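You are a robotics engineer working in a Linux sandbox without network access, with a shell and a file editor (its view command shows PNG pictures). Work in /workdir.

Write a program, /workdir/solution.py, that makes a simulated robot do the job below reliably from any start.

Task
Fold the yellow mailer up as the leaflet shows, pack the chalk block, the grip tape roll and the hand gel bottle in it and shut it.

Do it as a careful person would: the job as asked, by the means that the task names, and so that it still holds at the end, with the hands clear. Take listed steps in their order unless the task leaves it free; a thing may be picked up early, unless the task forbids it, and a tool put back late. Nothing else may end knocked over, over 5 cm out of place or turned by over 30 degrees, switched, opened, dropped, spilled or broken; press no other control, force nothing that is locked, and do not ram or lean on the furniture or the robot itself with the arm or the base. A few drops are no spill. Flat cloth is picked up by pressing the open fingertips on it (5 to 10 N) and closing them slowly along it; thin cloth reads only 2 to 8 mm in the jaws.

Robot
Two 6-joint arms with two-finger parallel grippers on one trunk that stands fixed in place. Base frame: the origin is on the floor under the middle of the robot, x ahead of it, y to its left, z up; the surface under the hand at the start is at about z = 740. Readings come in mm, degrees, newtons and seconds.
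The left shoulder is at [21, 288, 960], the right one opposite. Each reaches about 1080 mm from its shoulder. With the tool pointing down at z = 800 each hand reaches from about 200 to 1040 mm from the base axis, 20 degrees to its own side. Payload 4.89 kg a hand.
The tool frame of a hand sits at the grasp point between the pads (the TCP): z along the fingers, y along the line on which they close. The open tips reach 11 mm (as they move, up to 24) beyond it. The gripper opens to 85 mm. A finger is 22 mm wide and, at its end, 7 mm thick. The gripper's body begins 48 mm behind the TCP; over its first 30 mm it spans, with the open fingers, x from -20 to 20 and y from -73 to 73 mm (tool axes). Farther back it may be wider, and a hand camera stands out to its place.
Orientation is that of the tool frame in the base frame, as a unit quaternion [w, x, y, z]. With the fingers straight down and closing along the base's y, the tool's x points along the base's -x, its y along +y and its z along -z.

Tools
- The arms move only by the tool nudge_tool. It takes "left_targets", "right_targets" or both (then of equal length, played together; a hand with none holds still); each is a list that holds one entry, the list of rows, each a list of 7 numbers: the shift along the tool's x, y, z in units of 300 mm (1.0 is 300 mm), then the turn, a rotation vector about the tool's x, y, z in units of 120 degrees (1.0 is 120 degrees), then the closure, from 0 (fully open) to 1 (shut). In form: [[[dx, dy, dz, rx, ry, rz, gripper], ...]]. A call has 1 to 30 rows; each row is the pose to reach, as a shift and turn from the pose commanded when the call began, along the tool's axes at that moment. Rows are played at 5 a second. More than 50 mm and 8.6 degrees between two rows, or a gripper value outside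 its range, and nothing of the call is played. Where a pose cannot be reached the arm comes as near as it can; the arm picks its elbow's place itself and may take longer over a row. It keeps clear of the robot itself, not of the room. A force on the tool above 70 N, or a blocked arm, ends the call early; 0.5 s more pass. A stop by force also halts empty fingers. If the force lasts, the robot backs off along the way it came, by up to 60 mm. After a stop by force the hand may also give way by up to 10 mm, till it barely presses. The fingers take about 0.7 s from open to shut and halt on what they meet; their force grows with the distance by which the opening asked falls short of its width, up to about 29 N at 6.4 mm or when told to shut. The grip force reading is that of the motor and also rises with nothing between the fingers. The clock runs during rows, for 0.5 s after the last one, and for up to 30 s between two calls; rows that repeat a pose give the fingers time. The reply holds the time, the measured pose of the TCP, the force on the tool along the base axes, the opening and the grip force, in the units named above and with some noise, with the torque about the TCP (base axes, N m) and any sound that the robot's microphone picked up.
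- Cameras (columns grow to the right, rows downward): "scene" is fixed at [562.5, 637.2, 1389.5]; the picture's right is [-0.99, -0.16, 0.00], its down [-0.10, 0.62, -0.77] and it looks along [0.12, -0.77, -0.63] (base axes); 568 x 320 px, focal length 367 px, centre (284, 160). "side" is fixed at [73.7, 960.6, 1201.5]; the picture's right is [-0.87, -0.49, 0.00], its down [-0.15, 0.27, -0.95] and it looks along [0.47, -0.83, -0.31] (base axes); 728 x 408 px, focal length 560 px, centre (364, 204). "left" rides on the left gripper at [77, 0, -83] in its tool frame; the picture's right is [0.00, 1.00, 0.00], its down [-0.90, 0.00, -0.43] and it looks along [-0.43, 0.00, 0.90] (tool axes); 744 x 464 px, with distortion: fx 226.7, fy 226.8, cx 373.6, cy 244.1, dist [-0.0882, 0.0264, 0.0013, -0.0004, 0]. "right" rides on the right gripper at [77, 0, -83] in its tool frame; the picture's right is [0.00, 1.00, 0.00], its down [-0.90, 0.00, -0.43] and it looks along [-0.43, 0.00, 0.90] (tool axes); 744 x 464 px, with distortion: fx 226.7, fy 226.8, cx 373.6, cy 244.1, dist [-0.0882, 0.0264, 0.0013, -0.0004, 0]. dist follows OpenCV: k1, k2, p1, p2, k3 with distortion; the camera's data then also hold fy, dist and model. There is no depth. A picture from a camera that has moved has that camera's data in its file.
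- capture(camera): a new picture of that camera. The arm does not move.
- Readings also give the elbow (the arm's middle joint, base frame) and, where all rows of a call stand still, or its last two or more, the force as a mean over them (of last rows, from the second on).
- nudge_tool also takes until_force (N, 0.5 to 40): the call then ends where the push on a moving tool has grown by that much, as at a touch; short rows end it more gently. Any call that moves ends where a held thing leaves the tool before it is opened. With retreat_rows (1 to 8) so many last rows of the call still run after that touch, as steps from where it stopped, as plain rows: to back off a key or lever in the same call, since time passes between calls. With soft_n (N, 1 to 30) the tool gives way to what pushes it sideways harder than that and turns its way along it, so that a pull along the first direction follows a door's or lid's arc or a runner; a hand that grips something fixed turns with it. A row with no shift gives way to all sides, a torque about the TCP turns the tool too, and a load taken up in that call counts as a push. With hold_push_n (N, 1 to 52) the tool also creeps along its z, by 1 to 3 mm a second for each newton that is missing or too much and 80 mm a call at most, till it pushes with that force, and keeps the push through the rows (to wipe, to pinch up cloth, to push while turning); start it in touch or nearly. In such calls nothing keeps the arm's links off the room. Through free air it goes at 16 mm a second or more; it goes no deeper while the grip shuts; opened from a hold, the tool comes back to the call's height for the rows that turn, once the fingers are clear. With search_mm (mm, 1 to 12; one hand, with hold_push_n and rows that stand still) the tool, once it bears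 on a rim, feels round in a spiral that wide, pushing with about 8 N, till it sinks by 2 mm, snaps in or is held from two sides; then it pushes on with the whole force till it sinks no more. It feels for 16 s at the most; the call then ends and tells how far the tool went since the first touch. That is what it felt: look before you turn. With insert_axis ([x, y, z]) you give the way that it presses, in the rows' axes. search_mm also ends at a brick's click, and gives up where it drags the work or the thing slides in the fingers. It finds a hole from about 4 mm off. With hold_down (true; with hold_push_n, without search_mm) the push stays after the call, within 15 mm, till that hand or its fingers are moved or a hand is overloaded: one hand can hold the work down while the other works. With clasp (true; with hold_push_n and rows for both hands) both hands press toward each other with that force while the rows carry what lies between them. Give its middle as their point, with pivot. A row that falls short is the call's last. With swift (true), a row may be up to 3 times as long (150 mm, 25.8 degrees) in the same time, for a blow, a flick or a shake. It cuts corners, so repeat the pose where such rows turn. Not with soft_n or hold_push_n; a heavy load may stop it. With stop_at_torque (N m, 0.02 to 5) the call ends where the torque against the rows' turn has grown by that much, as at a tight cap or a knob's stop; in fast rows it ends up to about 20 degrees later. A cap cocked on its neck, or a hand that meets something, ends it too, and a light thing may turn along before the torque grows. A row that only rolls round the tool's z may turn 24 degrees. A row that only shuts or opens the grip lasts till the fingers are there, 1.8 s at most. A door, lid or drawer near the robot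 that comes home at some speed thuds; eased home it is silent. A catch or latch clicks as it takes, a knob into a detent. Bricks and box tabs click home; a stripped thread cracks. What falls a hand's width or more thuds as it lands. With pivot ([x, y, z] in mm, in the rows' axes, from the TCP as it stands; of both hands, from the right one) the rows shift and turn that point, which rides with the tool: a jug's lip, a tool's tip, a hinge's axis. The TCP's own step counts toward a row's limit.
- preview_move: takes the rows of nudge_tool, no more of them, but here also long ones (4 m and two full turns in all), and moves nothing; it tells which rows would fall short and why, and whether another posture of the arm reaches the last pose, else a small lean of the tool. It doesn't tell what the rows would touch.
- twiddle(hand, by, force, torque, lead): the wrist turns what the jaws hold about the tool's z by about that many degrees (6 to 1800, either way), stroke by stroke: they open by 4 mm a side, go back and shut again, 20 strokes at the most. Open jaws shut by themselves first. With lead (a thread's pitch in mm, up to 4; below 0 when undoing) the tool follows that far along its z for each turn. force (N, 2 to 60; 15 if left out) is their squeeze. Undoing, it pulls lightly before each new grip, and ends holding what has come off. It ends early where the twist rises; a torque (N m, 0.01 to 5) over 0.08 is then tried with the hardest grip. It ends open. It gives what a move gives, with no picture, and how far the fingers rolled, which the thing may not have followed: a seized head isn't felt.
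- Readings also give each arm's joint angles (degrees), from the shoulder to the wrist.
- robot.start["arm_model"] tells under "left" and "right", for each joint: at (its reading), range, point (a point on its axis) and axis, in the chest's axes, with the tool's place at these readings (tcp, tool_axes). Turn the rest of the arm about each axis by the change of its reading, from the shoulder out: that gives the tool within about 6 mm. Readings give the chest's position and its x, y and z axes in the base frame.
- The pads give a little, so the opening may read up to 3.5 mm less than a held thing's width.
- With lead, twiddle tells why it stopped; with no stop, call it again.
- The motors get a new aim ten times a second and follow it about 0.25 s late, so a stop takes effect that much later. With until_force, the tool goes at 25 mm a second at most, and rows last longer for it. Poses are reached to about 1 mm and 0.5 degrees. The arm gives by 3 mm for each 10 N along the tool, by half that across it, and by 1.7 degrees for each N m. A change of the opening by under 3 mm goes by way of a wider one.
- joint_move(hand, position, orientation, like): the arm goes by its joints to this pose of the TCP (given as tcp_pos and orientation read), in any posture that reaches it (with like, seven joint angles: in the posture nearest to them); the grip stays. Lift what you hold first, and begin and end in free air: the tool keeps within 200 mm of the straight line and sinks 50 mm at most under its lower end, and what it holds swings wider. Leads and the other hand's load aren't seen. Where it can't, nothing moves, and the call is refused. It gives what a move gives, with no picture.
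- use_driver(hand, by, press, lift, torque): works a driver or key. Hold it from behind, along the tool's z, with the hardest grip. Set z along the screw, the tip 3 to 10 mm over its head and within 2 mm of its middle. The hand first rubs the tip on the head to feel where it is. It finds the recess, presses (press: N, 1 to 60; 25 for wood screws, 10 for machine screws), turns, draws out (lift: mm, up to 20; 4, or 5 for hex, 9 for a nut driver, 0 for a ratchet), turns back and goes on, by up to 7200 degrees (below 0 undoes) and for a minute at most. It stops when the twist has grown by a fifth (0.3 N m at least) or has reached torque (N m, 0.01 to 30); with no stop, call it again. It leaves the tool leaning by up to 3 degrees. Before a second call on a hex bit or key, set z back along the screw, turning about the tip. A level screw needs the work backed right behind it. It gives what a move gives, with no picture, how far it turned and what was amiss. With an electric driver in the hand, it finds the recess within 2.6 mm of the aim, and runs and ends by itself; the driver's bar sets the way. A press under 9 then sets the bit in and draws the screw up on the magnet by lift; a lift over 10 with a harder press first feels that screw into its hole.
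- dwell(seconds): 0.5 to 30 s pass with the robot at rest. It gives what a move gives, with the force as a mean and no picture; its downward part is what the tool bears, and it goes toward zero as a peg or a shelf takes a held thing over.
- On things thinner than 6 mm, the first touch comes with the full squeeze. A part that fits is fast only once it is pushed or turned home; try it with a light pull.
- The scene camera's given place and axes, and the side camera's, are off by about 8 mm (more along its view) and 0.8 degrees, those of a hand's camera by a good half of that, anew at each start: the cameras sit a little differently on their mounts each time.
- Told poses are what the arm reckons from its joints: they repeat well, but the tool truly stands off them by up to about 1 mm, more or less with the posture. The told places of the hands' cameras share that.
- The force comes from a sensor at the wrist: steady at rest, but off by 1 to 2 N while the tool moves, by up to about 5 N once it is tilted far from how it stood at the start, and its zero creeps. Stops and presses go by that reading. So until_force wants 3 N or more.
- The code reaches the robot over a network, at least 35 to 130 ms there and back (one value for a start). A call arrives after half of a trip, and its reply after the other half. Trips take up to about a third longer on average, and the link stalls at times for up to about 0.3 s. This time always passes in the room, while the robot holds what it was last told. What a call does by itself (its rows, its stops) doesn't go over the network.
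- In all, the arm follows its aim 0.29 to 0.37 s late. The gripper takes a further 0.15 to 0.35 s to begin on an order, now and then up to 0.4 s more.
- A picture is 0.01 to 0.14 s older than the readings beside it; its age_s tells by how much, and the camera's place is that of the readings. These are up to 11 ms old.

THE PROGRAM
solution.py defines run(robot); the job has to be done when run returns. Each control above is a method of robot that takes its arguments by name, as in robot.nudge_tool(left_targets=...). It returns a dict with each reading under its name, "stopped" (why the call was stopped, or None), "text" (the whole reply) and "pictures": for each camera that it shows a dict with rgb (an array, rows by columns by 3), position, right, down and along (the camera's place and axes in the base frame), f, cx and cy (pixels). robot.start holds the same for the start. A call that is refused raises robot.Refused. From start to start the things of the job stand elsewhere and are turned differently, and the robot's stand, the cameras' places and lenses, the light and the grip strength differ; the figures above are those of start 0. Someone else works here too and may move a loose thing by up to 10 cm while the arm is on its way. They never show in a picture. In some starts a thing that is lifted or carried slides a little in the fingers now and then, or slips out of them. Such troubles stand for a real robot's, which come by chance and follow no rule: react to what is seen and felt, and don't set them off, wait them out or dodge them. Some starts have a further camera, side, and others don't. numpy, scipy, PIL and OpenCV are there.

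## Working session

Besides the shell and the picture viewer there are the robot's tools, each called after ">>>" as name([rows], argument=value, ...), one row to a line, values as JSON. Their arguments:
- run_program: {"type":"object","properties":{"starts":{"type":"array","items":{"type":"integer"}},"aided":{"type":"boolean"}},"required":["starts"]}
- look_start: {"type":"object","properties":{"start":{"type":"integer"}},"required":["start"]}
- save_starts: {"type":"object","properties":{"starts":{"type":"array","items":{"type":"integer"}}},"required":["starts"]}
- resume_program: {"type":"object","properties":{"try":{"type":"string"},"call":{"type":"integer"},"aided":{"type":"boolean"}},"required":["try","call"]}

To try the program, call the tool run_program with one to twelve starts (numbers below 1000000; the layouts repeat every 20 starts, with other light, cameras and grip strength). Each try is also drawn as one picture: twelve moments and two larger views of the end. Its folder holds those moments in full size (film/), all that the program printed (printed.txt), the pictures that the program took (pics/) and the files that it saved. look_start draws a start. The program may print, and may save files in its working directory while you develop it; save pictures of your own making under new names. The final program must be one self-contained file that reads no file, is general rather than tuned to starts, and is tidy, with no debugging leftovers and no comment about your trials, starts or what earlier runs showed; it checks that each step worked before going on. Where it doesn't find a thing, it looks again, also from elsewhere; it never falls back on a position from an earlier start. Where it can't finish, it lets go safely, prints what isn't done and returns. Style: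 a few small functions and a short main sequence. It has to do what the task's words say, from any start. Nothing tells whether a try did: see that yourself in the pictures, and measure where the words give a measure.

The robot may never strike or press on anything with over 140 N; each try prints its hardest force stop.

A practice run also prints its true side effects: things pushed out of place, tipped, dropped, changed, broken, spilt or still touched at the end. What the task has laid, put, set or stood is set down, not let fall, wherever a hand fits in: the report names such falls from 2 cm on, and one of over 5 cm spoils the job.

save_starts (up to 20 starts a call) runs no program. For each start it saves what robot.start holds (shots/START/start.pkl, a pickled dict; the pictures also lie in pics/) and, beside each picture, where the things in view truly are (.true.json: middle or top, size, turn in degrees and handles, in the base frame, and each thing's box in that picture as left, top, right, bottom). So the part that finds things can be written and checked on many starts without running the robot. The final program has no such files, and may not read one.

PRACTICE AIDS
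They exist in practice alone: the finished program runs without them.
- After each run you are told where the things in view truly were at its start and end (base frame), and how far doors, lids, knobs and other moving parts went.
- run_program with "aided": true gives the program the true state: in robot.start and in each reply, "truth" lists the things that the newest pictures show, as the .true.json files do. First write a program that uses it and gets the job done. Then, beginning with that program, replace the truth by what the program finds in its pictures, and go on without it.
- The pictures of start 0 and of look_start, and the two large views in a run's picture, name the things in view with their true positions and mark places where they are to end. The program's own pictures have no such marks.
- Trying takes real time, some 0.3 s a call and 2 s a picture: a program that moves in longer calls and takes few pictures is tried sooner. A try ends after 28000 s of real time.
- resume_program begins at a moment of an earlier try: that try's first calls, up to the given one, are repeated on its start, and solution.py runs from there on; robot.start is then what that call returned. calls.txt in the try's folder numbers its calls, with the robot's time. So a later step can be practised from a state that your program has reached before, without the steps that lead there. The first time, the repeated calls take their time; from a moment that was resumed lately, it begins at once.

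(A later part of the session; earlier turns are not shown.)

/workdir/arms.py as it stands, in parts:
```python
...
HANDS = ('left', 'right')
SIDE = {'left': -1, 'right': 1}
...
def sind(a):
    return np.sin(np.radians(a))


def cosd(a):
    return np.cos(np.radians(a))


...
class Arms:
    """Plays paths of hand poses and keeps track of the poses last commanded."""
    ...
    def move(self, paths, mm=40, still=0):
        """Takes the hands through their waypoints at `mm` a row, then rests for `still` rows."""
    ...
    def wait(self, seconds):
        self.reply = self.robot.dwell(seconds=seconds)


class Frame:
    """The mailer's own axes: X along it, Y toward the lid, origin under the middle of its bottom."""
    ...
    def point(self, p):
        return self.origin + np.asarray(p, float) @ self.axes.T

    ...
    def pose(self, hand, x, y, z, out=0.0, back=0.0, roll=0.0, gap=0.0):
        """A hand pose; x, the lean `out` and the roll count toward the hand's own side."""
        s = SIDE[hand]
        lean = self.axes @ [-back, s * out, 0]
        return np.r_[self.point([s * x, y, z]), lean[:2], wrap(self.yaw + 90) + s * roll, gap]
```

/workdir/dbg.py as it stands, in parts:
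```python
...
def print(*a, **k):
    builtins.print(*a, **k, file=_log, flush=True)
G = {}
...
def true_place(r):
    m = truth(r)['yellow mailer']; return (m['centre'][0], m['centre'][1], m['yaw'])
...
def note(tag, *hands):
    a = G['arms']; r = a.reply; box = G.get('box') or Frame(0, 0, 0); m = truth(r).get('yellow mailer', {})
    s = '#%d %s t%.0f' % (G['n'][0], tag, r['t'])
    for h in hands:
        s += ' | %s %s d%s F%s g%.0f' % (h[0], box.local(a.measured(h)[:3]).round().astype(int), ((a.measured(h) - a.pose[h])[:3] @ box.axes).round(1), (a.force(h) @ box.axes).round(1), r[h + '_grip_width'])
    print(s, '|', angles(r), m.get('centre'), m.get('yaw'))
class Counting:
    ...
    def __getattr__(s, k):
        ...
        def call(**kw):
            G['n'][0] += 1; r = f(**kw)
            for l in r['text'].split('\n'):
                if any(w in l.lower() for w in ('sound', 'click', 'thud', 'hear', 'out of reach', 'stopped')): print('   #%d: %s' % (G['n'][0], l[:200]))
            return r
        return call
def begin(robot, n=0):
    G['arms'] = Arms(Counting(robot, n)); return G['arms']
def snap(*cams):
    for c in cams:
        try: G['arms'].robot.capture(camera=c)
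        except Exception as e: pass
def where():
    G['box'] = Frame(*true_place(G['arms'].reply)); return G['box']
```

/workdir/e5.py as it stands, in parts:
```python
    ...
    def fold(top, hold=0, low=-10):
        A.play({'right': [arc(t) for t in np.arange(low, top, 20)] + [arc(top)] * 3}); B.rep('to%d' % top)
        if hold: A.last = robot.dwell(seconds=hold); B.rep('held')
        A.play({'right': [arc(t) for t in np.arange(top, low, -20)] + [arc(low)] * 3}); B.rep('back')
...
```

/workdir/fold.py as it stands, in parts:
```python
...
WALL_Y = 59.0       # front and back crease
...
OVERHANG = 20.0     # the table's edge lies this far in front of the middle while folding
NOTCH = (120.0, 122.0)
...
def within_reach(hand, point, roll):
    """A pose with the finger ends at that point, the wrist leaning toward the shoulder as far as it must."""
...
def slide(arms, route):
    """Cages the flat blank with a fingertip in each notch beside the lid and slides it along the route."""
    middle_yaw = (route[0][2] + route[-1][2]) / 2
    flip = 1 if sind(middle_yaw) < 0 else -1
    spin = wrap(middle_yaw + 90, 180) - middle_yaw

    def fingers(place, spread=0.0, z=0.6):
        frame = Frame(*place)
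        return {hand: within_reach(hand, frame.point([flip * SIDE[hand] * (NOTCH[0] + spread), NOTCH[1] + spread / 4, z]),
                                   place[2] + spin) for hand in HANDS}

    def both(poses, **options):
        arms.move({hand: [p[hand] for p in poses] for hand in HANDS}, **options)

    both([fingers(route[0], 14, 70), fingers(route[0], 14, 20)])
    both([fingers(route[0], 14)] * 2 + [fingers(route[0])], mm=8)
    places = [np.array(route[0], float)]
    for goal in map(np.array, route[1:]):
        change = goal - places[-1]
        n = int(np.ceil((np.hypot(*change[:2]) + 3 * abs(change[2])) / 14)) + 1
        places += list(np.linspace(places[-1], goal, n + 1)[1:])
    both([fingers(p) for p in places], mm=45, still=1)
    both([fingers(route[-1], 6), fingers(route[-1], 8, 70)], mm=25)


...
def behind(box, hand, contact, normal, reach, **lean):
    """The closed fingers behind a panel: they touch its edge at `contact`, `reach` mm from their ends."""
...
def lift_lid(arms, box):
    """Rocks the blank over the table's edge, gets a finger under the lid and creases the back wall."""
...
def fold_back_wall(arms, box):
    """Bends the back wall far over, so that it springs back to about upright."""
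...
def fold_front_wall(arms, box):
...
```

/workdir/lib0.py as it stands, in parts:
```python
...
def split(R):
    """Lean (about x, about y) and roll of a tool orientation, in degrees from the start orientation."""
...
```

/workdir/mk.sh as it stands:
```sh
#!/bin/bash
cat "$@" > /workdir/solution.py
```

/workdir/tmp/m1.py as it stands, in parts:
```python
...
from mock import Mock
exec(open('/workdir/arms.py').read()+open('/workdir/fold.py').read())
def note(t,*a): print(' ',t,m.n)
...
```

>>> resume_program(try="012_start18", call=21, aided=true)

```text
start 18: the program ran to its end; ended at 51 s after 9 calls; force stops 0; side effects: kit box back is still touched; kit box left back ear is still touched; picture: runs/013_start18/film.png
truly, at the start (base frame, mm): yellow mailer middle [629.0, 56.0, 741.0], turned -95.0 degrees; chalk block middle [527.0, -310.0, 755.0], turned 124.0 degrees; yellow mailer inside top [633.0, 55.0, 743.0], turned -95.0 degrees; grip tape roll middle [633.0, -220.0, 752.0], turned -27.0 degrees; hand gel bottle middle [755.0, -178.0, 751.0], turned 43.0 degrees; yellow mailer front wall middle [544.0, 63.0, 741.0], turned to 0.0 degrees (shut 90.0, open 0.0); yellow mailer left front ear middle [555.0, 184.0, 741.0], turned to -0.0 degrees (shut 90.0, open 0.0); yellow mailer left outer wall middle [640.0, 181.0, 741.0], turned to -0.0 degrees (shut 90.0, open 0.0); yellow mailer left wall top middle [643.0, 212.0, 741.0], turned to 0.0 degrees (shut 90.0, open 0.0); yellow mailer left inner wall middle [646.0, 242.0, 741.0], turned to 0.0 degrees (shut 90.0, open 0.0); yellow mailer right front ear middle [534.0, -57.0, 741.0], turned to -0.0 degrees (shut 90.0, open 0.0); yellow mailer back wall middle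 [716.0, 48.0, 741.0], turned to -0.0 degrees (shut 90.0, open 0.0); yellow mailer left back ear middle [725.0, 169.0, 741.0], turned to 0.0 degrees (shut 90.0, open 0.0); vinyl hand weight middle [594.0, -490.0, 764.0], turned 0.0 degrees; yellow mailer right outer wall middle [619.0, -70.0, 741.0], turned to -0.0 degrees (shut 90.0, open 0.0); vinyl hand weight middle [506.0, -490.0, 761.0], turned 0.0 degrees
truly, at the end (base frame, mm): yellow mailer middle [474.0, 91.0, 742.0], turned -96.0 degrees; chalk block middle [527.0, -310.0, 755.0], turned 124.0 degrees; yellow mailer inside top [478.0, 91.0, 743.0], turned -96.0 degrees; grip tape roll middle [633.0, -220.0, 752.0], turned -27.0 degrees; hand gel bottle middle [755.0, -178.0, 751.0], turned 43.0 degrees; yellow mailer left back ear middle [571.0, 203.0, 742.0], turned to 0.0 degrees (shut 90.0, open 0.0); yellow mailer right back ear middle [546.0, -38.0, 742.0], turned to 0.1 degrees (shut 90.0, open 0.0); yellow mailer right lid wing middle [634.0, -33.0, 742.0], turned to 0.0 degrees (shut 90.0, open 0.0); yellow mailer left lid wing middle [657.0, 180.0, 742.0], turned to 0.1 degrees (shut 90.0, open 0.0); yellow mailer back wall middle [560.0, 82.0, 741.0], turned to -0.0 degrees (shut 90.0, open 0.0); yellow mailer left outer wall middle [487.0, 217.0, 742.0], turned to 0.0 degrees (shut 90.0, open 0.0); yellow mailer left wall top middle [490.0, 247.0, 742.0], turned to 0.0 degrees (shut 90.0, open 0.0); yellow mailer lid middle [644.0, 74.0, 741.0], turned to 0.0 degrees (shut 90.0, open 0.0); yellow mailer right wall top middle [457.0, -65.0, 742.0], turned to 0.0 degrees (shut 90.0, open 0.0); yellow mailer right outer wall middle [460.0, -34.0, 742.0], turned to -0.0 degrees (shut 90.0, open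 0.0); yellow mailer right inner wall middle [454.0, -95.0, 742.0], turned to 0.0 degrees (shut 90.0, open 0.0)
truly, parts that move: yellow mailer front wall turns from 90 (shut) to 0 (open) degrees: 0 at the start, 0 to 0 on the way, 0 at the end; yellow mailer left front ear turns from 90 (shut) to 0 (open) degrees: -0 at the start, -0 to -0 on the way, -0 at the end; yellow mailer left outer wall turns from 90 (shut) to 0 (open) degrees: -0 at the start, -0 to -0 on the way, 0 at the end; yellow mailer left wall top turns from 90 (shut) to 0 (open) degrees: 0 at the start, 0 to 0 on the way, 0 at the end; yellow mailer left inner wall turns from 90 (shut) to 0 (open) degrees: 0 at the start, 0 to 0 on the way, 0 at the end; yellow mailer right front ear turns from 90 (shut) to 0 (open) degrees: -0 at the start, -0 to -0 on the way, -0 at the end; yellow mailer back wall turns from 90 (shut) to 0 (open) degrees: -0 at the start, -0 to -0 on the way, -0 at the end; yellow mailer left back ear turns from 90 (shut) to 0 (open) degrees: 0 at the start, 0 to 0.2 on the way, 0 at the end
```

```bash
cd /workdir; cat $(ls -d runs/* | tail -1)/log.txt | cut -c1-300
```

```text
#23 k0.60 t30 | l [-120  122    1] d[ 0.3 -0.3  0.2] F[0.1 0.2 0.1] g0 | r [119 123   1] d[-0.7  0.8  0.2] F[ 0.2  0.2 -0.5] g0 |  [525.0, 57.0, 741.0] -92.0
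#24 k0.80 t32 | l [-119  122    1] d[ 0.6 -0.1  0.2] F[-0.1 -0.1  0.4] g0 | r [119 123   0] d[-0.8  0.8 -0.1] F[ 0.1  0.1 -1. ] g0 |  [491.0, 56.0, 742.0] -91.0
#25 k1.00 t33 | l [-120  122    1] d[ 0.  -0.2  0.4] F[-0.  -0.2  0.1] g0 | r [120 123   1] d[-0.2  0.8  0.1] F[-0.2  0.7 -0.7] g0 |  [457.0, 56.0, 742.0] -90.0
#26 k0.00 t36 | l [-120  122    3] d[-0.2 -0.2  2.7] F[-1.  -4.7  8.9] g0 | r [120 123   3] d[-0.2  1.1  2.6] F[ 0.1 -0.6  6.8] g0 |  [596.0, 65.0, 742.0] -94.0
#27 k1.00 t40 | l [-120  124    3] d[0.4 2.2 2.6] F[0.5 2.5 5.9] g0 | r [119 122   0] d[-0.6  0.3 -0.2] F[ 0.1 -0.5  0.4] g0 |  [462.0, 74.0, 742.0] -95.0
#28 k0.00 t43 | l [-120  122    3] d[ 0.1 -0.5  3.8] F[-0.6 -6.  12.1] g0 | r [120 123   3] d[-0.4  0.8  3.7] F[ 0.2 -1.5  9.7] g0 |  [609.0, 82.0, 742.0] -99.0
#29 k1.00 t47 | l [-119  125    3] d[0.8 3.  3.7] F[-0.1  4.1 10.4] g0 | r [119 122   0] d[-0.7  0.3  1.1] F[0.  1.  2.1] g0 |  [462.0, 84.0, 742.0] -95.0
#30 k0.00 t49 | l [-120  121    3] d[ 0.2 -0.8  3.7] F[-0.5 -6.  12.4] g0 | r [119 122   0] d[-0.6  0.3  1.1] F[ 0.3 -2.7  4.1] g0 |  [611.0, 86.0, 742.0] -98.0
#31 k1.00 t51 | l [-119  125    3] d[0.5 3.2 3.7] F[ 0.6  3.7 10.3] g0 | r [120 123   0] d[-0.4  0.9  1. ] F[0.3 1.6 2.6] g0 |  [474.0, 91.0, 742.0] -96.0
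```

View /workdir/runs/012_start18/pics/019_left.png

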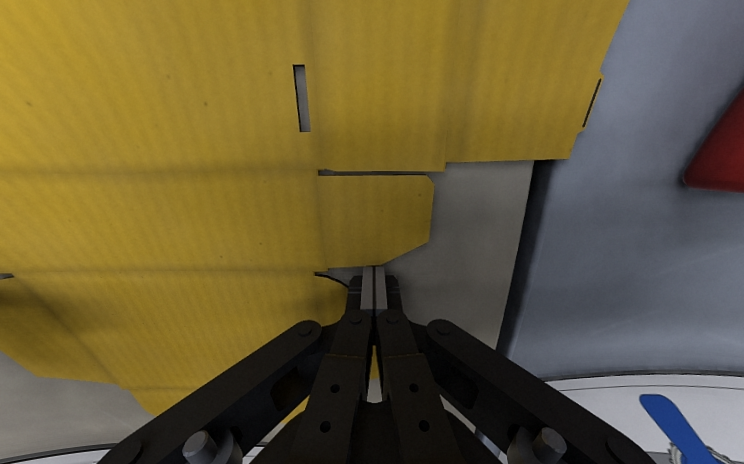

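```bash
cd /workdir && cat > e8.py <<'EOF'
def run(robot):
    arms = begin(robot, 21)
    start = np.array([629, 30, -95.]); goal = np.array([456.5, 30, -90])
    def fingers(place, spread=0.0, z=0.6):
        frame = Frame(*place)
        return {hand: within_reach(hand, frame.point([SIDE[hand] * (NOTCH[0] + spread), NOTCH[1] + spread / 4, z]), place[2] + 90) for hand in HANDS}
    def both(poses, **options):
        arms.move({hand: [p[hand] for p in poses] for hand in HANDS}, **options)
    place = np.array(true_place(arms.reply))
    for k, z, mm in ((1, -1.5, 14), (0, -1.5, 14), (1, -1.5, 14), (0, 0, 7), (1, 0, 7), (0, -1.5, 25), (1, -1.5, 25), (0, -.5, 10), (1, -.5, 10)):
        now = np.array(true_place(arms.reply))
        if np.hypot(*(now - place)[:2]) > 6:
            both([fingers(place, 0, 20), fingers(now, 14, 20)], still=1); both([fingers(now, 14, z)] * 2, mm=8); place = now
        both([fingers(place, 0, z)], mm=8)
        place = start + (goal - start) * k
        both([fingers(place, 0, z)], mm=mm); G['box'] = Frame(*place); note('k%.2f z%.1f mm%d' % (k, z, mm), *HANDS)
EOF
./mk.sh arms.py fold.py dbg.py e8.py
```

```text
(no output)
```

>>> resume_program(try="012_start18", call=21, aided=true)

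```text
start 18: the program crashed; ended at 34 s after 4 calls; force stops 1, the hardest at 70 N; side effects: none; picture: runs/014_start18/film.png
truly, at the start (base frame, mm): yellow mailer middle [629.0, 56.0, 741.0], turned -95.0 degrees; chalk block middle [527.0, -310.0, 755.0], turned 124.0 degrees; yellow mailer inside top [633.0, 55.0, 743.0], turned -95.0 degrees; grip tape roll middle [633.0, -220.0, 752.0], turned -27.0 degrees; hand gel bottle middle [755.0, -178.0, 751.0], turned 43.0 degrees; yellow mailer front wall middle [544.0, 63.0, 741.0], turned to 0.0 degrees (shut 90.0, open 0.0); yellow mailer left front ear middle [555.0, 184.0, 741.0], turned to -0.0 degrees (shut 90.0, open 0.0); yellow mailer left outer wall middle [640.0, 181.0, 741.0], turned to -0.0 degrees (shut 90.0, open 0.0); yellow mailer left wall top middle [643.0, 212.0, 741.0], turned to 0.0 degrees (shut 90.0, open 0.0); yellow mailer left inner wall middle [646.0, 242.0, 741.0], turned to 0.0 degrees (shut 90.0, open 0.0); yellow mailer right front ear middle [534.0, -57.0, 741.0], turned to -0.0 degrees (shut 90.0, open 0.0); yellow mailer back wall middle [716.0, 48.0, 741.0], turned to -0.0 degrees (shut 90.0, open 0.0); yellow mailer left back ear middle [725.0, 169.0, 741.0], turned to 0.0 degrees (shut 90.0, open 0.0); vinyl hand weight middle [594.0, -490.0, 764.0], turned 0.0 degrees; yellow mailer right outer wall middle [619.0, -70.0, 741.0], turned to -0.0 degrees (shut 90.0, open 0.0); vinyl hand weight middle [506.0, -490.0, 761.0], turned 0.0 degrees
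truly, at the end (base frame, mm): yellow mailer middle [476.0, 28.0, 742.0], turned -90.0 degrees; chalk block middle [527.0, -310.0, 755.0], turned 124.0 degrees; yellow mailer inside top [480.0, 28.0, 743.0], turned -90.0 degrees; grip tape roll middle [633.0, -220.0, 752.0], turned -27.0 degrees; hand gel bottle middle [755.0, -178.0, 751.0], turned 43.0 degrees; yellow mailer right back ear middle [562.0, -92.0, 742.0], turned to 0.0 degrees (shut 90.0, open 0.0); yellow mailer left back ear middle [561.0, 150.0, 742.0], turned to 0.0 degrees (shut 90.0, open 0.0); yellow mailer left lid wing middle [649.0, 136.0, 742.0], turned to 0.0 degrees (shut 90.0, open 0.0); yellow mailer right lid wing middle [650.0, -78.0, 742.0], turned to 0.0 degrees (shut 90.0, open 0.0); yellow mailer right outer wall middle [477.0, -98.0, 742.0], turned to 0.1 degrees (shut 90.0, open 0.0); yellow mailer left outer wall middle [476.0, 154.0, 742.0], turned to 0.0 degrees (shut 90.0, open 0.0); yellow mailer back wall middle [563.0, 29.0, 742.0], turned to -0.0 degrees (shut 90.0, open 0.0); yellow mailer right wall top middle [477.0, -129.0, 742.0], turned to 0.0 degrees (shut 90.0, open 0.0); yellow mailer left wall top middle [476.0, 185.0, 742.0], turned to 0.0 degrees (shut 90.0, open 0.0); yellow mailer lid middle [648.0, 29.0, 742.0], turned to 0.0 degrees (shut 90.0, open 0.0); yellow mailer right inner wall middle [478.0, -159.0, 742.0], turned to 0.0 degrees (shut 90.0, open 0.0)
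truly, parts that move: yellow mailer front wall turns from 90 (shut) to 0 (open) degrees: 0 at the start, 0 to 0 on the way, 0 at the end; yellow mailer left front ear turns from 90 (shut) to 0 (open) degrees: -0 at the start, -0 to -0 on the way, -0 at the end; yellow mailer left outer wall turns from 90 (shut) to 0 (open) degrees: -0 at the start, -0 to -0 on the way, 0 at the end; yellow mailer left wall top turns from 90 (shut) to 0 (open) degrees: 0 at the start, 0 to 0 on the way, 0 at the end; yellow mailer left inner wall turns from 90 (shut) to 0 (open) degrees: 0 at the start, 0 to 0 on the way, -0 at the end; yellow mailer right front ear turns from 90 (shut) to 0 (open) degrees: -0 at the start, -0 to -0 on the way, -0 at the end; yellow mailer back wall turns from 90 (shut) to 0 (open) degrees: -0 at the start, -0.1 to -0 on the way, -0 at the end; yellow mailer left back ear turns from 90 (shut) to 0 (open) degrees: 0 at the start, 0 to 0 on the way, 0 at the end
Traceback (most recent call last):
  File "solution.py", line 335, in run
    both([fingers(place, 0, z)], mm=mm); G['box'] = Frame(*place); note('k%.2f z%.1f mm%d' % (k, z, mm), *HANDS)
    ~~~~^^^^^^^^^^^^^^^^^^^^^^^^^^^^^^^
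  File "solution.py", line 327, in both
    arms.move({hand: [p[hand] for p in poses] for hand in HANDS}, **options)
    ~~~~~~~~~^^^^^^^^^^^^^^^^^^^^^^^^^^^^^^^^^^^^^^^^^^^^^^^^^^^^^^^^^^^^^^^
  File "solution.py", line 125, in move
    raise Failed(reason)
<run_path>.Failed: stopped in row 4 (left hand): the force on the tool passed its limit at 70 N (the readings are from after the stop); the commanded pose is now the measured one
```

```bash
cd /workdir; cat $(ls -d runs/* | tail -1)/log.txt | cut -c1-300
```

```text
#23 k1.00 z-1.5 mm14 t32 | l [-120  122    0] d[-0.2 -0.3  1.8] F[-0.6  2.5  4.1] g0 | r [119 123   1] d[-0.7  0.5  2.1] F[-1.1  3.3  5. ] g0 |  [455.0, 33.0, 742.0] -90.0
   #25: stopped in row 4 (left hand): the force on the tool passed its limit at 70 N (the readings are from after the stop); the commanded pose is now the measured one
```

```bash
cd /workdir && cat > e8.py <<'EOF'
def run(robot):
    arms = begin(robot, 23)
    start = np.array([629, 30, -95.]); goal = np.array([456.5, 30, -90])
    def fingers(place, spread=0.0, z=0.6):
        frame = Frame(*place)
        return {hand: within_reach(hand, frame.point([SIDE[hand] * (NOTCH[0] + spread), NOTCH[1] + spread / 4, z]), place[2] + 90) for hand in HANDS}
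    def both(poses, **options):
        arms.move({hand: [p[hand] for p in poses] for hand in HANDS}, **options)
    try:
        both([fingers(goal, 0, 3), fingers(goal, 0, 0.3)], mm=8, still=2)
        for k in np.arange(0.95, 0.39, -0.05):
            place = start + (goal - start) * k
            both([fingers(place, 0, 0.3)], mm=5, still=1); G['box'] = Frame(*place); note('k%.2f' % k, *HANDS)
        for k in (0, 1, 0, 1):
            place = start + (goal - start) * k
            both([fingers(place, 0, 0.3)], mm=7, still=1); G['box'] = Frame(*place); note('k%.2f' % k, *HANDS)
        # the bare fingers on the table
        both([fingers(goal, 0, 30), fingers(goal + [250, 0, 0], 0, 30), fingers(goal + [250, 0, 0], 0, 0)], still=2); note('bare', *HANDS)
        for z, dx in ((-1.5, 0), (-1.5, 5), (-1.5, 10), (-1.5, 20), (-1.5, 0)):
            both([fingers(goal + [250 + dx, 0, 0], 0, z)], mm=5, still=2); note('bare%d' % dx, *HANDS)
    except Failed as e:
        print('FAILED', e); note('failed', 'left', 'right')
EOF
./mk.sh arms.py fold.py dbg.py e8.py
```

```text
(no output)
```

>>> resume_program(try="014_start18", call=23, aided=true)

```text
start 18: the program ran to its end; ended at 81 s after 23 calls; force stops 0; side effects: none; picture: runs/015_start18/film.png
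truly, at the start (base frame, mm): yellow mailer middle [629.0, 56.0, 741.0], turned -95.0 degrees; chalk block middle [527.0, -310.0, 755.0], turned 124.0 degrees; yellow mailer inside top [633.0, 55.0, 743.0], turned -95.0 degrees; grip tape roll middle [633.0, -220.0, 752.0], turned -27.0 degrees; hand gel bottle middle [755.0, -178.0, 751.0], turned 43.0 degrees; yellow mailer front wall middle [544.0, 63.0, 741.0], turned to 0.0 degrees (shut 90.0, open 0.0); yellow mailer left front ear middle [555.0, 184.0, 741.0], turned to -0.0 degrees (shut 90.0, open 0.0); yellow mailer left outer wall middle [640.0, 181.0, 741.0], turned to -0.0 degrees (shut 90.0, open 0.0); yellow mailer left wall top middle [643.0, 212.0, 741.0], turned to 0.0 degrees (shut 90.0, open 0.0); yellow mailer left inner wall middle [646.0, 242.0, 741.0], turned to 0.0 degrees (shut 90.0, open 0.0); yellow mailer right front ear middle [534.0, -57.0, 741.0], turned to -0.0 degrees (shut 90.0, open 0.0); yellow mailer back wall middle [716.0, 48.0, 741.0], turned to -0.0 degrees (shut 90.0, open 0.0); yellow mailer left back ear middle [725.0, 169.0, 741.0], turned to 0.0 degrees (shut 90.0, open 0.0); vinyl hand weight middle [594.0, -490.0, 764.0], turned 0.0 degrees; yellow mailer right outer wall middle [619.0, -70.0, 741.0], turned to -0.0 degrees (shut 90.0, open 0.0); vinyl hand weight middle [506.0, -490.0, 761.0], turned 0.0 degrees
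truly, at the end (base frame, mm): yellow mailer middle [455.0, 31.0, 742.0], turned -90.0 degrees; chalk block middle [527.0, -310.0, 755.0], turned 124.0 degrees; yellow mailer inside top [459.0, 31.0, 743.0], turned -90.0 degrees; grip tape roll middle [633.0, -220.0, 752.0], turned -27.0 degrees; hand gel bottle middle [755.0, -178.0, 751.0], turned 43.0 degrees; yellow mailer tuck flap middle [708.0, 31.0, 742.0], turned to 0.0 degrees (shut 90.0, open 0.0); yellow mailer left lid wing middle [628.0, 138.0, 742.0], turned to -0.0 degrees (shut 90.0, open 0.0); yellow mailer right lid wing middle [628.0, -76.0, 742.0], turned to 0.0 degrees (shut 90.0, open 0.0); mailer leaflet middle [1036.0, -36.0, 873.0], turned -96.0 degrees; yellow mailer lid middle [626.0, 31.0, 742.0], turned to 0.0 degrees (shut 90.0, open 0.0); scrap tray middle [666.0, 365.0, 752.0], turned -90.0 degrees; yellow mailer left back ear middle [540.0, 152.0, 742.0], turned to -0.0 degrees (shut 90.0, open 0.0); yellow mailer right back ear middle [540.0, -90.0, 742.0], turned to 0.0 degrees (shut 90.0, open 0.0); yellow mailer back wall middle [542.0, 31.0, 742.0], turned to -0.0 degrees (shut 90.0, open 0.0); tap leaflet middle [965.0, 490.0, 873.0], turned -90.0 degrees; yellow mailer left outer wall middle [455.0, 157.0, 742.0], turned to 0.0 degrees (shut 90.0, open 0.0)
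truly, parts that move: yellow mailer front wall turns from 90 (shut) to 0 (open) degrees: 0 at the start, 0 to 0 on the way, 0 at the end; yellow mailer left front ear turns from 90 (shut) to 0 (open) degrees: -0 at the start, -0 to -0 on the way, -0 at the end; yellow mailer left outer wall turns from 90 (shut) to 0 (open) degrees: -0 at the start, -0 to -0 on the way, 0 at the end; yellow mailer left wall top turns from 90 (shut) to 0 (open) degrees: 0 at the start, 0 to 0 on the way, 0 at the end; yellow mailer left inner wall turns from 90 (shut) to 0 (open) degrees: 0 at the start, 0 to 0 on the way, -0 at the end; yellow mailer right front ear turns from 90 (shut) to 0 (open) degrees: -0 at the start, -0 to -0 on the way, -0 at the end; yellow mailer back wall turns from 90 (shut) to 0 (open) degrees: -0 at the start, -0.1 to -0 on the way, -0 at the end; yellow mailer left back ear turns from 90 (shut) to 0 (open) degrees: 0 at the start, 0 to 0 on the way, -0 at the end
```

```bash
cd /workdir; cat $(ls -d runs/* | tail -1)/log.txt | cut -c1-300
```

```text
#25 k0.95 t35 | l [-120  121    0] d[ 0.1 -0.6  0.2] F[ 0.5 -3.7  6. ] g0 | r [120 120   0] d[ 0.3 -2.  -0. ] F[-1.  -4.1  6.3] g0 |  [462.0, 32.0, 742.0] -91.0
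#26 k0.90 t36 | l [-120  121    0] d[ 0.1 -0.6 -0.1] F[-0.6 -4.1  6.5] g0 | r [121 121   0] d[ 0.5 -1.3  0.2] F[ 0.6 -5.   8.3] g0 |  [471.0, 31.0, 742.0] -91.0
#27 k0.85 t38 | l [-120  122    0] d[ 0.1 -0.4  0.1] F[-0.5 -3.6  5.5] g0 | r [120 121   1] d[ 0.2 -1.   0.3] F[-0.6 -6.3  9.2] g0 |  [480.0, 31.0, 742.0] -91.0
#28 k0.80 t39 | l [-120  121    0] d[ 0.4 -1.   0.1] F[-0.6 -4.8  6.4] g0 | r [121 121   0] d[ 0.7 -1.3  0.1] F[-0.1 -5.9  8.2] g0 |  [488.0, 31.0, 742.0] -91.0
#29 k0.75 t40 | l [-119  121    0] d[ 0.6 -1.1  0.1] F[-0.3 -4.3  6. ] g0 | r [120 121   1] d[ 0.2 -1.3  0.3] F[-0.4 -5.3  8.1] g0 |  [497.0, 30.0, 742.0] -91.0
#30 k0.70 t41 | l [-119  121    0] d[ 0.5 -1.  -0. ] F[-0.8 -4.1  6.2] g0 | r [120 121   0] d[ 0.2 -1.2  0.2] F[ 0.1 -5.8  9. ] g0 |  [506.0, 30.0, 742.0] -92.0
#31 k0.65 t43 | l [-120  121    0] d[ 0.4 -1.2  0.1] F[-0.3 -4.1  6.5] g0 | r [120 121   0] d[ 0.1 -1.   0.1] F[ 0.3 -4.4  8.5] g0 |  [514.0, 30.0, 742.0] -92.0
#32 k0.60 t44 | l [-119  121    0] d[ 0.8 -0.7 -0. ] F[-0.5 -3.8  6.3] g0 | r [121 122   0] d[ 0.5 -0.5  0.1] F[-0.8 -5.1  8.4] g0 |  [524.0, 30.0, 742.0] -92.0
#33 k0.55 t45 | l [-120  121    0] d[ 0.4 -1.1  0.2] F[ 0.4 -4.2  7. ] g0 | r [120 121   0] d[ 0.2 -0.8 -0. ] F[ 0.4 -5.4  9.5] g0 |  [531.0, 30.0, 742.0] -92.0
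#34 k0.50 t46 | l [-120  122    0] d[ 0.4 -0.1  0.2] F[-0.5 -3.9  6.1] g0 | r [121 121   0] d[ 0.8 -1.3  0.2] F[-0.5 -6.1  7.8] g0 |  [540.0, 30.0, 742.0] -93.0
#35 k0.45 t48 | l [-120  121    0] d[ 0.4 -0.9 -0. ] F[-0.4 -4.3  6. ] g0 | r [120 121   0] d[ 0.4 -0.6  0.1] F[ 0.1 -5.7  8. ] g0 |  [549.0, 29.0, 742.0] -93.0
#36 k0.40 t49 | l [-119  122    0] d[ 0.5 -0.3  0.1] F[-0.3 -3.6  4.7] g0 | r [121 121   0] d[ 0.5 -1.2  0.2] F[ 0.1 -5.8  9.3] g0 |  [558.0, 29.0, 742.0] -93.0
#37 k0.00 t52 | l [-120  121    0] d[ 0.  -1.1  0.1] F[ 0.2 -4.1  5.2] g0 | r [120 121   0] d[ 0.4 -1.4  0.1] F[ 0.2 -5.3  9.3] g0 |  [626.0, 28.0, 742.0] -94.0
#38 k1.00 t58 | l [-119  122    0] d[ 0.9 -0.1 -0.1] F[-0.4  2.7  4.2] g0 | r [121 124   0] d[ 0.5  2.2 -0. ] F[0.7 3.2 6.2] g0 |  [456.0, 31.0, 742.0] -90.0
#39 k0.00 t65 | l [-120  121    0] d[ 0.5 -0.9  0.2] F[ 0.2 -3.7  5.1] g0 | r [120 121   0] d[ 0.3 -1.   0.2] F[ 0.8 -5.5  8.9] g0 |  [627.0, 28.0, 742.0] -95.0
#40 k1.00 t71 | l [-120  122    0] d[ 0.4 -0.1  0.1] F[0.  2.8 4.1] g0 | r [120 124   0] d[0.5 2.  0.2] F[0.2 3.5 6. ] g0 |  [456.0, 32.0, 742.0] -90.0
#41 bare t74 | l [-119  372    1] d[ 0.6 -0.2  0.6] F[-0.3 -1.   3.1] g0 | r [121 373   1] d[0.9 0.6 0.6] F[-0.1 -1.6  4.9] g0 |  [455.0, 31.0, 742.0] -90.0
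#42 bare0 t75 | l [-119  372    1] d[ 0.6 -0.1  2.1] F[-0.3 -1.9  6.2] g0 | r [121 373   1] d[0.9 0.6 2.1] F[ 0.4 -4.6  9.1] g0 |  [455.0, 31.0, 742.0] -90.0
#43 bare5 t76 | l [-119  376    0] d[ 0.8 -1.4  1.9] F[-0.2 -5.6  8.7] g0 | r [120 376   0] d[ 0.1 -1.   2. ] F[-0.7 -6.   9.9] g0 |  [455.0, 31.0, 742.0] -90.0
#44 bare10 t78 | l [-119  381    0] d[ 0.9 -0.7  1.9] F[ 0.3 -5.1  8.2] g0 | r [120 381   0] d[ 0.  -0.7  1.9] F[-0.2 -5.7  9.1] g0 |  [455.0, 31.0, 742.0] -90.0
#45 bare20 t79 | l [-119  390    0] d[ 1.  -1.6  2. ] F[ 0.1 -6.2  9.7] g0 | r [120 391   0] d[ 0.2 -1.4  2. ] F[-0.4 -6.2  9.5] g0 |  [455.0, 31.0, 742.0] -90.0
#46 bare0 t81 | l [-120  374    1] d[-0.   2.1  2.1] F[0.2 4.2 7.8] g0 | r [121 375   0] d[0.9 3.3 1.8] F[-0.2  5.1  8.8] g0 |  [455.0, 31.0, 742.0] -90.0
```

```bash
cd /workdir
python3 - <<'EOF'
s=open('/workdir/fold.py').read()
s=s.replace("spread=0.0, z=0.6","spread=0.0, z=-0.5").replace("3 * abs(change[2])) / 14)","3 * abs(change[2])) / 6.5)")
s=s.replace("both([fingers(route[0], 14)] * 2 + [fingers(route[0])], mm=8)","both([fingers(route[0], 14, 2), fingers(route[0], 14), fingers(route[0], 14), fingers(route[0])], mm=6)")
s=s.replace("both([fingers(route[-1], 6), fingers(route[-1], 8, 70)], mm=25)","both([fingers(route[-1], 4), fingers(route[-1], 6, 8), fingers(route[-1], 8, 70)], mm=25)")
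open('/workdir/fold.py','w').write(s)
s=open('/workdir/dbg.py').read()
s=s.replace("""            G['n'][0] += 1; r = f(**kw)
""","""            G['n'][0] += 1; r = f(**kw)
            if 'arms' in G:
                G.setdefault('state', {})[G['n'][0]] = {h: p.tolist() for h, p in G['arms'].pose.items()}; pickle.dump(G['state'], open('state.pkl', 'wb'))
""")
s=s.replace("""def begin(robot, n=0):
    G['arms'] = Arms(Counting(robot, n)); return G['arms']""","""def begin(robot):
    n, poses = globals().get('RESUME', (0, {}))
    G['arms'] = Arms(Counting(robot, n)); G['arms'].pose.update({h: np.array(p) for h, p in poses.items()}); return G['arms']""")
open('/workdir/dbg.py','w').write(s)
EOF
cat > res.sh <<'EOF'
#!/bin/bash
# res.sh TRY CALL exp.py : build solution.py for a resume
cd /workdir
python3 -c "
import pickle,glob
s=pickle.load(open(glob.glob('runs/$1*/state.pkl')[0],'rb')); print('RESUME =',($2,s[$2]))" > tmp/resume.py
./mk.sh $(cat parts.txt) dbg.py tmp/resume.py $3
EOF
chmod +x res.sh; echo "arms.py fold.py" > parts.txt
cat > lg <<'EOF'
#!/bin/bash
cd /workdir; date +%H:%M; d=$(ls -d runs/* | tail -1); echo $d; cut -c1-${1:-300} $d/log.txt
EOF
chmod +x lg
cat > e7.py <<'EOF'
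def run(robot):
    arms = begin(robot)
    EDGE = 436.5
    try:
        slide(arms, [true_place(arms.reply), (EDGE + OVERHANG, 40, -90)]); snap('scene'); arms.wait(.5); note('slid')
        lift_lid(arms, where()); note('lifted')
        fold_back_wall(arms, where()); note('back done')
        fold_front_wall(arms, where()); note('front done')
    except Failed as e:
        print('FAILED', e); note('failed', 'left', 'right')
    snap('scene', 'side')
EOF
./mk.sh arms.py fold.py dbg.py e7.py
```

```text
(no output)
```

>>> run_program(starts=[18], aided=true)

```text
start 18: the program ran to its end; ended at 99 s after 31 calls; force stops 0; side effects: kit box is still touched; picture: runs/016_start18/film.png
truly, at the start (base frame, mm): yellow mailer middle [629.0, 56.0, 741.0], turned -95.0 degrees; chalk block middle [527.0, -310.0, 755.0], turned 124.0 degrees; yellow mailer inside top [633.0, 55.0, 743.0], turned -95.0 degrees; grip tape roll middle [633.0, -220.0, 752.0], turned -27.0 degrees; hand gel bottle middle [755.0, -178.0, 751.0], turned 43.0 degrees; yellow mailer front wall middle [544.0, 63.0, 741.0], turned to 0.0 degrees (shut 90.0, open 0.0); yellow mailer left front ear middle [555.0, 184.0, 741.0], turned to -0.0 degrees (shut 90.0, open 0.0); yellow mailer left outer wall middle [640.0, 181.0, 741.0], turned to -0.0 degrees (shut 90.0, open 0.0); yellow mailer left wall top middle [643.0, 212.0, 741.0], turned to 0.0 degrees (shut 90.0, open 0.0); yellow mailer left inner wall middle [646.0, 242.0, 741.0], turned to 0.0 degrees (shut 90.0, open 0.0); yellow mailer right front ear middle [534.0, -57.0, 741.0], turned to -0.0 degrees (shut 90.0, open 0.0); yellow mailer back wall middle [716.0, 48.0, 741.0], turned to -0.0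 degrees (shut 90.0, open 0.0); yellow mailer left back ear middle [725.0, 169.0, 741.0], turned to 0.0 degrees (shut 90.0, open 0.0); vinyl hand weight middle [594.0, -490.0, 764.0], turned 0.0 degrees; yellow mailer right outer wall middle [619.0, -70.0, 741.0], turned to -0.0 degrees (shut 90.0, open 0.0); vinyl hand weight middle [506.0, -490.0, 761.0], turned 0.0 degrees
truly, at the end (base frame, mm): yellow mailer middle [462.0, 40.0, 741.0], turned -89.0 degrees; chalk block middle [527.0, -310.0, 755.0], turned 124.0 degrees; yellow mailer inside top [466.0, 40.0, 743.0], turned -89.0 degrees; grip tape roll middle [633.0, -220.0, 752.0], turned -27.0 degrees; hand gel bottle middle [755.0, -178.0, 751.0], turned 43.0 degrees; yellow mailer left outer wall middle [460.0, 166.0, 742.0], turned to 0.0 degrees (shut 90.0, open 0.0); yellow mailer front wall middle [399.0, 39.0, 768.0], turned to 79.8 degrees (shut 90.0, open 0.0); yellow mailer right front ear middle [401.0, -82.0, 767.0], turned to -0.4 degrees (shut 90.0, open 0.0); yellow mailer back wall middle [549.0, 42.0, 742.0], turned to 0.0 degrees (shut 90.0, open 0.0); yellow mailer left back ear middle [545.0, 163.0, 742.0], turned to 0.1 degrees (shut 90.0, open 0.0); yellow mailer left front ear middle [396.0, 160.0, 767.0], turned to -0.4 degrees (shut 90.0, open 0.0); yellow mailer left wall top middle [459.0, 197.0, 742.0], turned to -0.0 degrees (shut 90.0, open 0.0); yellow mailer left inner wall middle [458.0, 227.0, 742.0], turned to -0.0 degrees (shut 90.0, open 0.0); yellow mailer right outer wall middle [465.0, -86.0, 742.0], turned to 0.0 degrees (shut 90.0, open 0.0); yellow mailer right wall top middle [466.0, -117.0, 742.0], turned to 0.7 degrees (shut 90.0, open 0.0); yellow mailer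 left lid wing middle [633.0, 151.0, 742.0], turned to 0.1 degrees (shut 90.0, open 0.0)
truly, parts that move: yellow mailer front wall turns from 90 (shut) to 0 (open) degrees: 0 at the start, 0 to 134.3 on the way, 79.8 at the end; yellow mailer left front ear turns from 90 (shut) to 0 (open) degrees: -0 at the start, -0.4 to -0 on the way, -0.4 at the end; yellow mailer left outer wall turns from 90 (shut) to 0 (open) degrees: -0 at the start, -0 to 0.1 on the way, 0 at the end; yellow mailer left wall top turns from 90 (shut) to 0 (open) degrees: 0 at the start, 0 to 0 on the way, -0 at the end; yellow mailer left inner wall turns from 90 (shut) to 0 (open) degrees: 0 at the start, 0 to 0 on the way, -0 at the end; yellow mailer right front ear turns from 90 (shut) to 0 (open) degrees: -0 at the start, -0.4 to -0 on the way, -0.4 at the end; yellow mailer back wall turns from 90 (shut) to 0 (open) degrees: -0 at the start, -0.4 to 5.6 on the way, 0 at the end; yellow mailer left back ear turns from 90 (shut) to 0 (open) degrees: 0 at the start, 0 to 0.1 on the way, 0.1 at the end
```

```bash
/workdir/lg
```

```text
21:35
runs/016_start18
#7 slid t16 |  [456.0, 41.0, 742.0] -90.0
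#9 rocked t22 | r [ 45 -21   5] d[-0.1 -1.   5.6] F[-1.3 -3.5 15. ] g58 |  [456.0, 41.0, 746.0] -90.0
#11 rocked back t26 | r [ 45 -19   6] d[-0.   1.3  7.9] F[ 1.  -0.6 18.7] g58 | l [-81 250  12] d[-0.5 -0.8 -0.3] F[ 1.5 -1.2  3.4] g0 | bwall=6 lid=4 [457.0, 41.0, 742.0] -90.0
#12 lid 80 t30 | r [ 45 -18   6] d[0.2 1.6 8. ] F[ 0.3  1.2 18.7] g58 | l [-82  97 179] d[-0.8 -0.5 -0.2] F[-1.6 -0.9 -0.2] g0 |  [458.0, 41.0, 741.0] -91.0
#13 lid back t32 | r [ 45 -18   6] d[0.2 1.5 8. ] F[ 0.3  0.4 18.5] g58 | l [-80 237  75] d[-0.3 -0.9  0.4] F[ 1.9 -0.1  3.2] g0 |  [458.0, 41.0, 741.0] -91.0
   #14: stopped in row 4 (right hand): the held thing left the tool; the commanded pose is now the measured one
#15 lifted t35 |  [458.0, 41.0, 741.0] -91.0
#18 held t42 | r [150   3   4] d[-0.4  0.5  6. ] F[-0.  -0.6 17.2] g0 | l [-10 266  65] d[-0.  -0.8  0.4] F[ 0.1 -0.8  1.1] g0 | rwtop=1 [458.0, 41.0, 742.0] -91.0
#19 back 140 t46 | r [150   3   4] d[-0.4  0.5  6. ] F[-0.2 -0.1 17.5] g0 | l [ -3 -48  91] d[ 0.2 -1.1  1.9] F[ 0.1 -0.5  1.2] g0 | rwtop=1 [458.0, 41.0, 742.0] -91.0
#21 back released t64 | r [149   2   4] d[-0.5  0.5  6. ] F[-0.8 -0.4 17.1] g0 | l [ -7 120 178] d[ 0.2 -0.9  0.6] F[-1.2 -0.9  1. ] g0 | rwtop=1 [458.0, 41.0, 742.0] -91.0
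#23 back done t69 | rwtop=1 [458.0, 41.0, 742.0] -91.0
#27 front 140 t81 | r [ 54 -31  26] d[-0.7 -0.6  2.2] F[-1.  -1.6  7. ] g0 | l [-45  17   4] d[0.4 1.5 5.9] F[ 2.5  2.9 16.4] g0 | fwall=134 rwtop=1 [462.0, 40.0, 741.0] -89.0
#29 front released t99 | r [  55 -100   19] d[ 0.1 -0.  -0.9] F[0.1 0.5 1.9] g0 | l [-45  16   4] d[0.4 1.2 5.9] F[ 2.6  1.7 16.6] g0 | fwall=80 rwtop=1 [462.0, 40.0, 741.0] -89.0
#29 front done t99 | fwall=80 rwtop=1 [462.0, 40.0, 741.0] -89.0
```

```bash
cd /workdir && cat > e8.py <<'EOF'
def run(robot):
    arms = begin(robot); box = where()
    def under(angle, x=83.0):
        r = np.interp(angle, [20, 50], [191, 205])
        return behind(box, 'left', (x, WALL_Y + r * cosd(angle), r * sind(angle)), (0, -sind(angle), cosd(angle)), 20,
                      out=np.interp(angle, [10, 35, 60, 80], [40, 32, 15, 5]), back=np.interp(angle, [15, 35, 60], [0, 10, 22]))
    snap('left')
    for a in (15, 20, 25, 30, 35, 40):
        arms.move({'left': [under(a)]}, still=2); note('a%d' % a, 'left'); snap('left')
EOF
./res.sh 016 11 e8.py
```

```text
(no output)
```

>>> resume_program(try="016_start18", call=11, aided=true)

```text
start 18: the program ran to its end; ended at 34 s after 13 calls; force stops 0; side effects: kit box is still touched; picture: runs/017_start18/film.png
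truly, at the start (base frame, mm): yellow mailer middle [629.0, 56.0, 741.0], turned -95.0 degrees; chalk block middle [527.0, -310.0, 755.0], turned 124.0 degrees; yellow mailer inside top [633.0, 55.0, 743.0], turned -95.0 degrees; grip tape roll middle [633.0, -220.0, 752.0], turned -27.0 degrees; hand gel bottle middle [755.0, -178.0, 751.0], turned 43.0 degrees; yellow mailer front wall middle [544.0, 63.0, 741.0], turned to 0.0 degrees (shut 90.0, open 0.0); yellow mailer left front ear middle [555.0, 184.0, 741.0], turned to -0.0 degrees (shut 90.0, open 0.0); yellow mailer left outer wall middle [640.0, 181.0, 741.0], turned to -0.0 degrees (shut 90.0, open 0.0); yellow mailer left wall top middle [643.0, 212.0, 741.0], turned to 0.0 degrees (shut 90.0, open 0.0); yellow mailer left inner wall middle [646.0, 242.0, 741.0], turned to 0.0 degrees (shut 90.0, open 0.0); yellow mailer right front ear middle [534.0, -57.0, 741.0], turned to -0.0 degrees (shut 90.0, open 0.0); yellow mailer back wall middle [716.0, 48.0, 741.0], turned to -0.0 degrees (shut 90.0, open 0.0); yellow mailer left back ear middle [725.0, 169.0, 741.0], turned to 0.0 degrees (shut 90.0, open 0.0); vinyl hand weight middle [594.0, -490.0, 764.0], turned 0.0 degrees; yellow mailer right outer wall middle [619.0, -70.0, 741.0], turned to -0.0 degrees (shut 90.0, open 0.0); vinyl hand weight middle [506.0, -490.0, 761.0], turned 0.0 degrees
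truly, at the end (base frame, mm): yellow mailer middle [458.0, 41.0, 742.0], turned -91.0 degrees; chalk block middle [527.0, -310.0, 755.0], turned 124.0 degrees; yellow mailer inside top [462.0, 41.0, 743.0], turned -91.0 degrees; grip tape roll middle [633.0, -220.0, 752.0], turned -27.0 degrees; hand gel bottle middle [755.0, -178.0, 751.0], turned 43.0 degrees; yellow mailer right outer wall middle [455.0, -85.0, 742.0], turned to 0.1 degrees (shut 90.0, open 0.0); yellow mailer front wall middle [372.0, 43.0, 741.0], turned to -0.0 degrees (shut 90.0, open 0.0); yellow mailer right front ear middle [370.0, -78.0, 741.0], turned to 0.0 degrees (shut 90.0, open 0.0); yellow mailer right wall top middle [454.0, -116.0, 742.0], turned to 0.0 degrees (shut 90.0, open 0.0); yellow mailer back wall middle [544.0, 39.0, 742.0], turned to -0.4 degrees (shut 90.0, open 0.0); yellow mailer right back ear middle [540.0, -82.0, 742.0], turned to 0.0 degrees (shut 90.0, open 0.0); yellow mailer left lid wing middle [633.0, 144.0, 742.0], turned to -0.0 degrees (shut 90.0, open 0.0); yellow mailer right inner wall middle [454.0, -146.0, 742.0], turned to -0.0 degrees (shut 90.0, open 0.0); yellow mailer tuck flap middle [710.0, 35.0, 742.0], turned to 0.4 degrees (shut 90.0, open 0.0); yellow mailer lid middle [629.0, 37.0, 742.0], turned to 0.5 degrees (shut 90.0, open 0.0); yellow mailer left outer wall middle [461.0, 167.0, 742.0], turned to 0.2 degrees (shut 90.0, open 0.0)
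truly, parts that move: yellow mailer front wall turns from 90 (shut) to 0 (open) degrees: 0 at the start, 0 to 0 on the way, -0 at the end; yellow mailer left front ear turns from 90 (shut) to 0 (open) degrees: -0 at the start, -0 to -0 on the way, -0 at the end; yellow mailer left outer wall turns from 90 (shut) to 0 (open) degrees: -0 at the start, -0 to 0.2 on the way, 0.2 at the end; yellow mailer left wall top turns from 90 (shut) to 0 (open) degrees: 0 at the start, 0 to 0 on the way, -0 at the end; yellow mailer left inner wall turns from 90 (shut) to 0 (open) degrees: 0 at the start, 0 to 0 on the way, -0 at the end; yellow mailer right front ear turns from 90 (shut) to 0 (open) degrees: -0 at the start, -0 to -0 on the way, 0 at the end; yellow mailer back wall turns from 90 (shut) to 0 (open) degrees: -0 at the start, -0.5 to 10.2 on the way, -0.4 at the end; yellow mailer left back ear turns from 90 (shut) to 0 (open) degrees: 0 at the start, 0 to 0 on the way, -0 at the end
```

```bash
cd /workdir; ./lg; cat > sheet <<'EOF'
#!/usr/bin/env python3
import sys,glob,cv2,numpy as np
# sheet pattern cols width [x0 y0 x1 y1]
d=sorted(glob.glob('/workdir/runs/*'))[-1]
pat=sys.argv[1]; fs=sorted(glob.glob(pat if '/' in pat else d+'/pics/*'+pat+'.png')); cols=int(sys.argv[2]); w=int(sys.argv[3])
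ims=[]
for f in fs:
    im=cv2.imread(f)
    if len(sys.argv)>4: x0,y0,x1,y1=map(int,sys.argv[4:8]); im=im[y0:y1,x0:x1]
    im=cv2.resize(im,(w,int(w*im.shape[0]/im.shape[1])),interpolation=cv2.INTER_AREA if w<im.shape[1] else cv2.INTER_CUBIC); cv2.putText(im,f.split('/')[-1][:-4],(4,14),0,.45,(0,0,255)); ims.append(im)
h=max(i.shape[0] for i in ims); ims=[np.pad(i,((0,h-i.shape[0]),(0,0),(0,0))) for i in ims]
while len(ims)%cols: ims.append(ims[0]*0)
cv2.imwrite('/workdir/tmp/sheet.png',np.vstack([np.hstack(ims[i:i+cols]) for i in range(0,len(ims),cols)]))
EOF
chmod +x sheet; ./sheet left 4 330 170 100 570 400
```

```text
21:38
runs/017_start18
#13 a15 t27 | l [-82 249  25] d[-0.5 -0.9 -0.4] F[ 0.9 -0.6  3.1] g0 | bwall=8 lid=6 [457.0, 41.0, 742.0] -90.0
#15 a20 t29 | l [-82 246  41] d[-0.9 -0.6 -0.1] F[ 0.9 -0.8  2.2] g0 | bwall=10 lid=8 [457.0, 41.0, 742.0] -91.0
#17 a25 t30 | l [-81 243  57] d[-0.5 -0.3 -0.3] F[ 1.6 -0.9  3.2] g0 |  [458.0, 41.0, 742.0] -91.0
#19 a30 t31 | l [-80 238  75] d[-0.1 -0.6  0.2] F[ 1.3 -1.1  3.2] g0 |  [458.0, 41.0, 742.0] -91.0
#21 a35 t33 | l [-79 230  91] d[-0.6 -0.7  0.1] F[ 1.1 -1.1  2.8] g0 |  [458.0, 41.0, 742.0] -91.0
#23 a40 t34 | l [-78 221 106] d[-0.4 -0.7  0. ] F[ 0.7 -1.2  2.3] g0 |  [458.0, 41.0, 742.0] -91.0
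```

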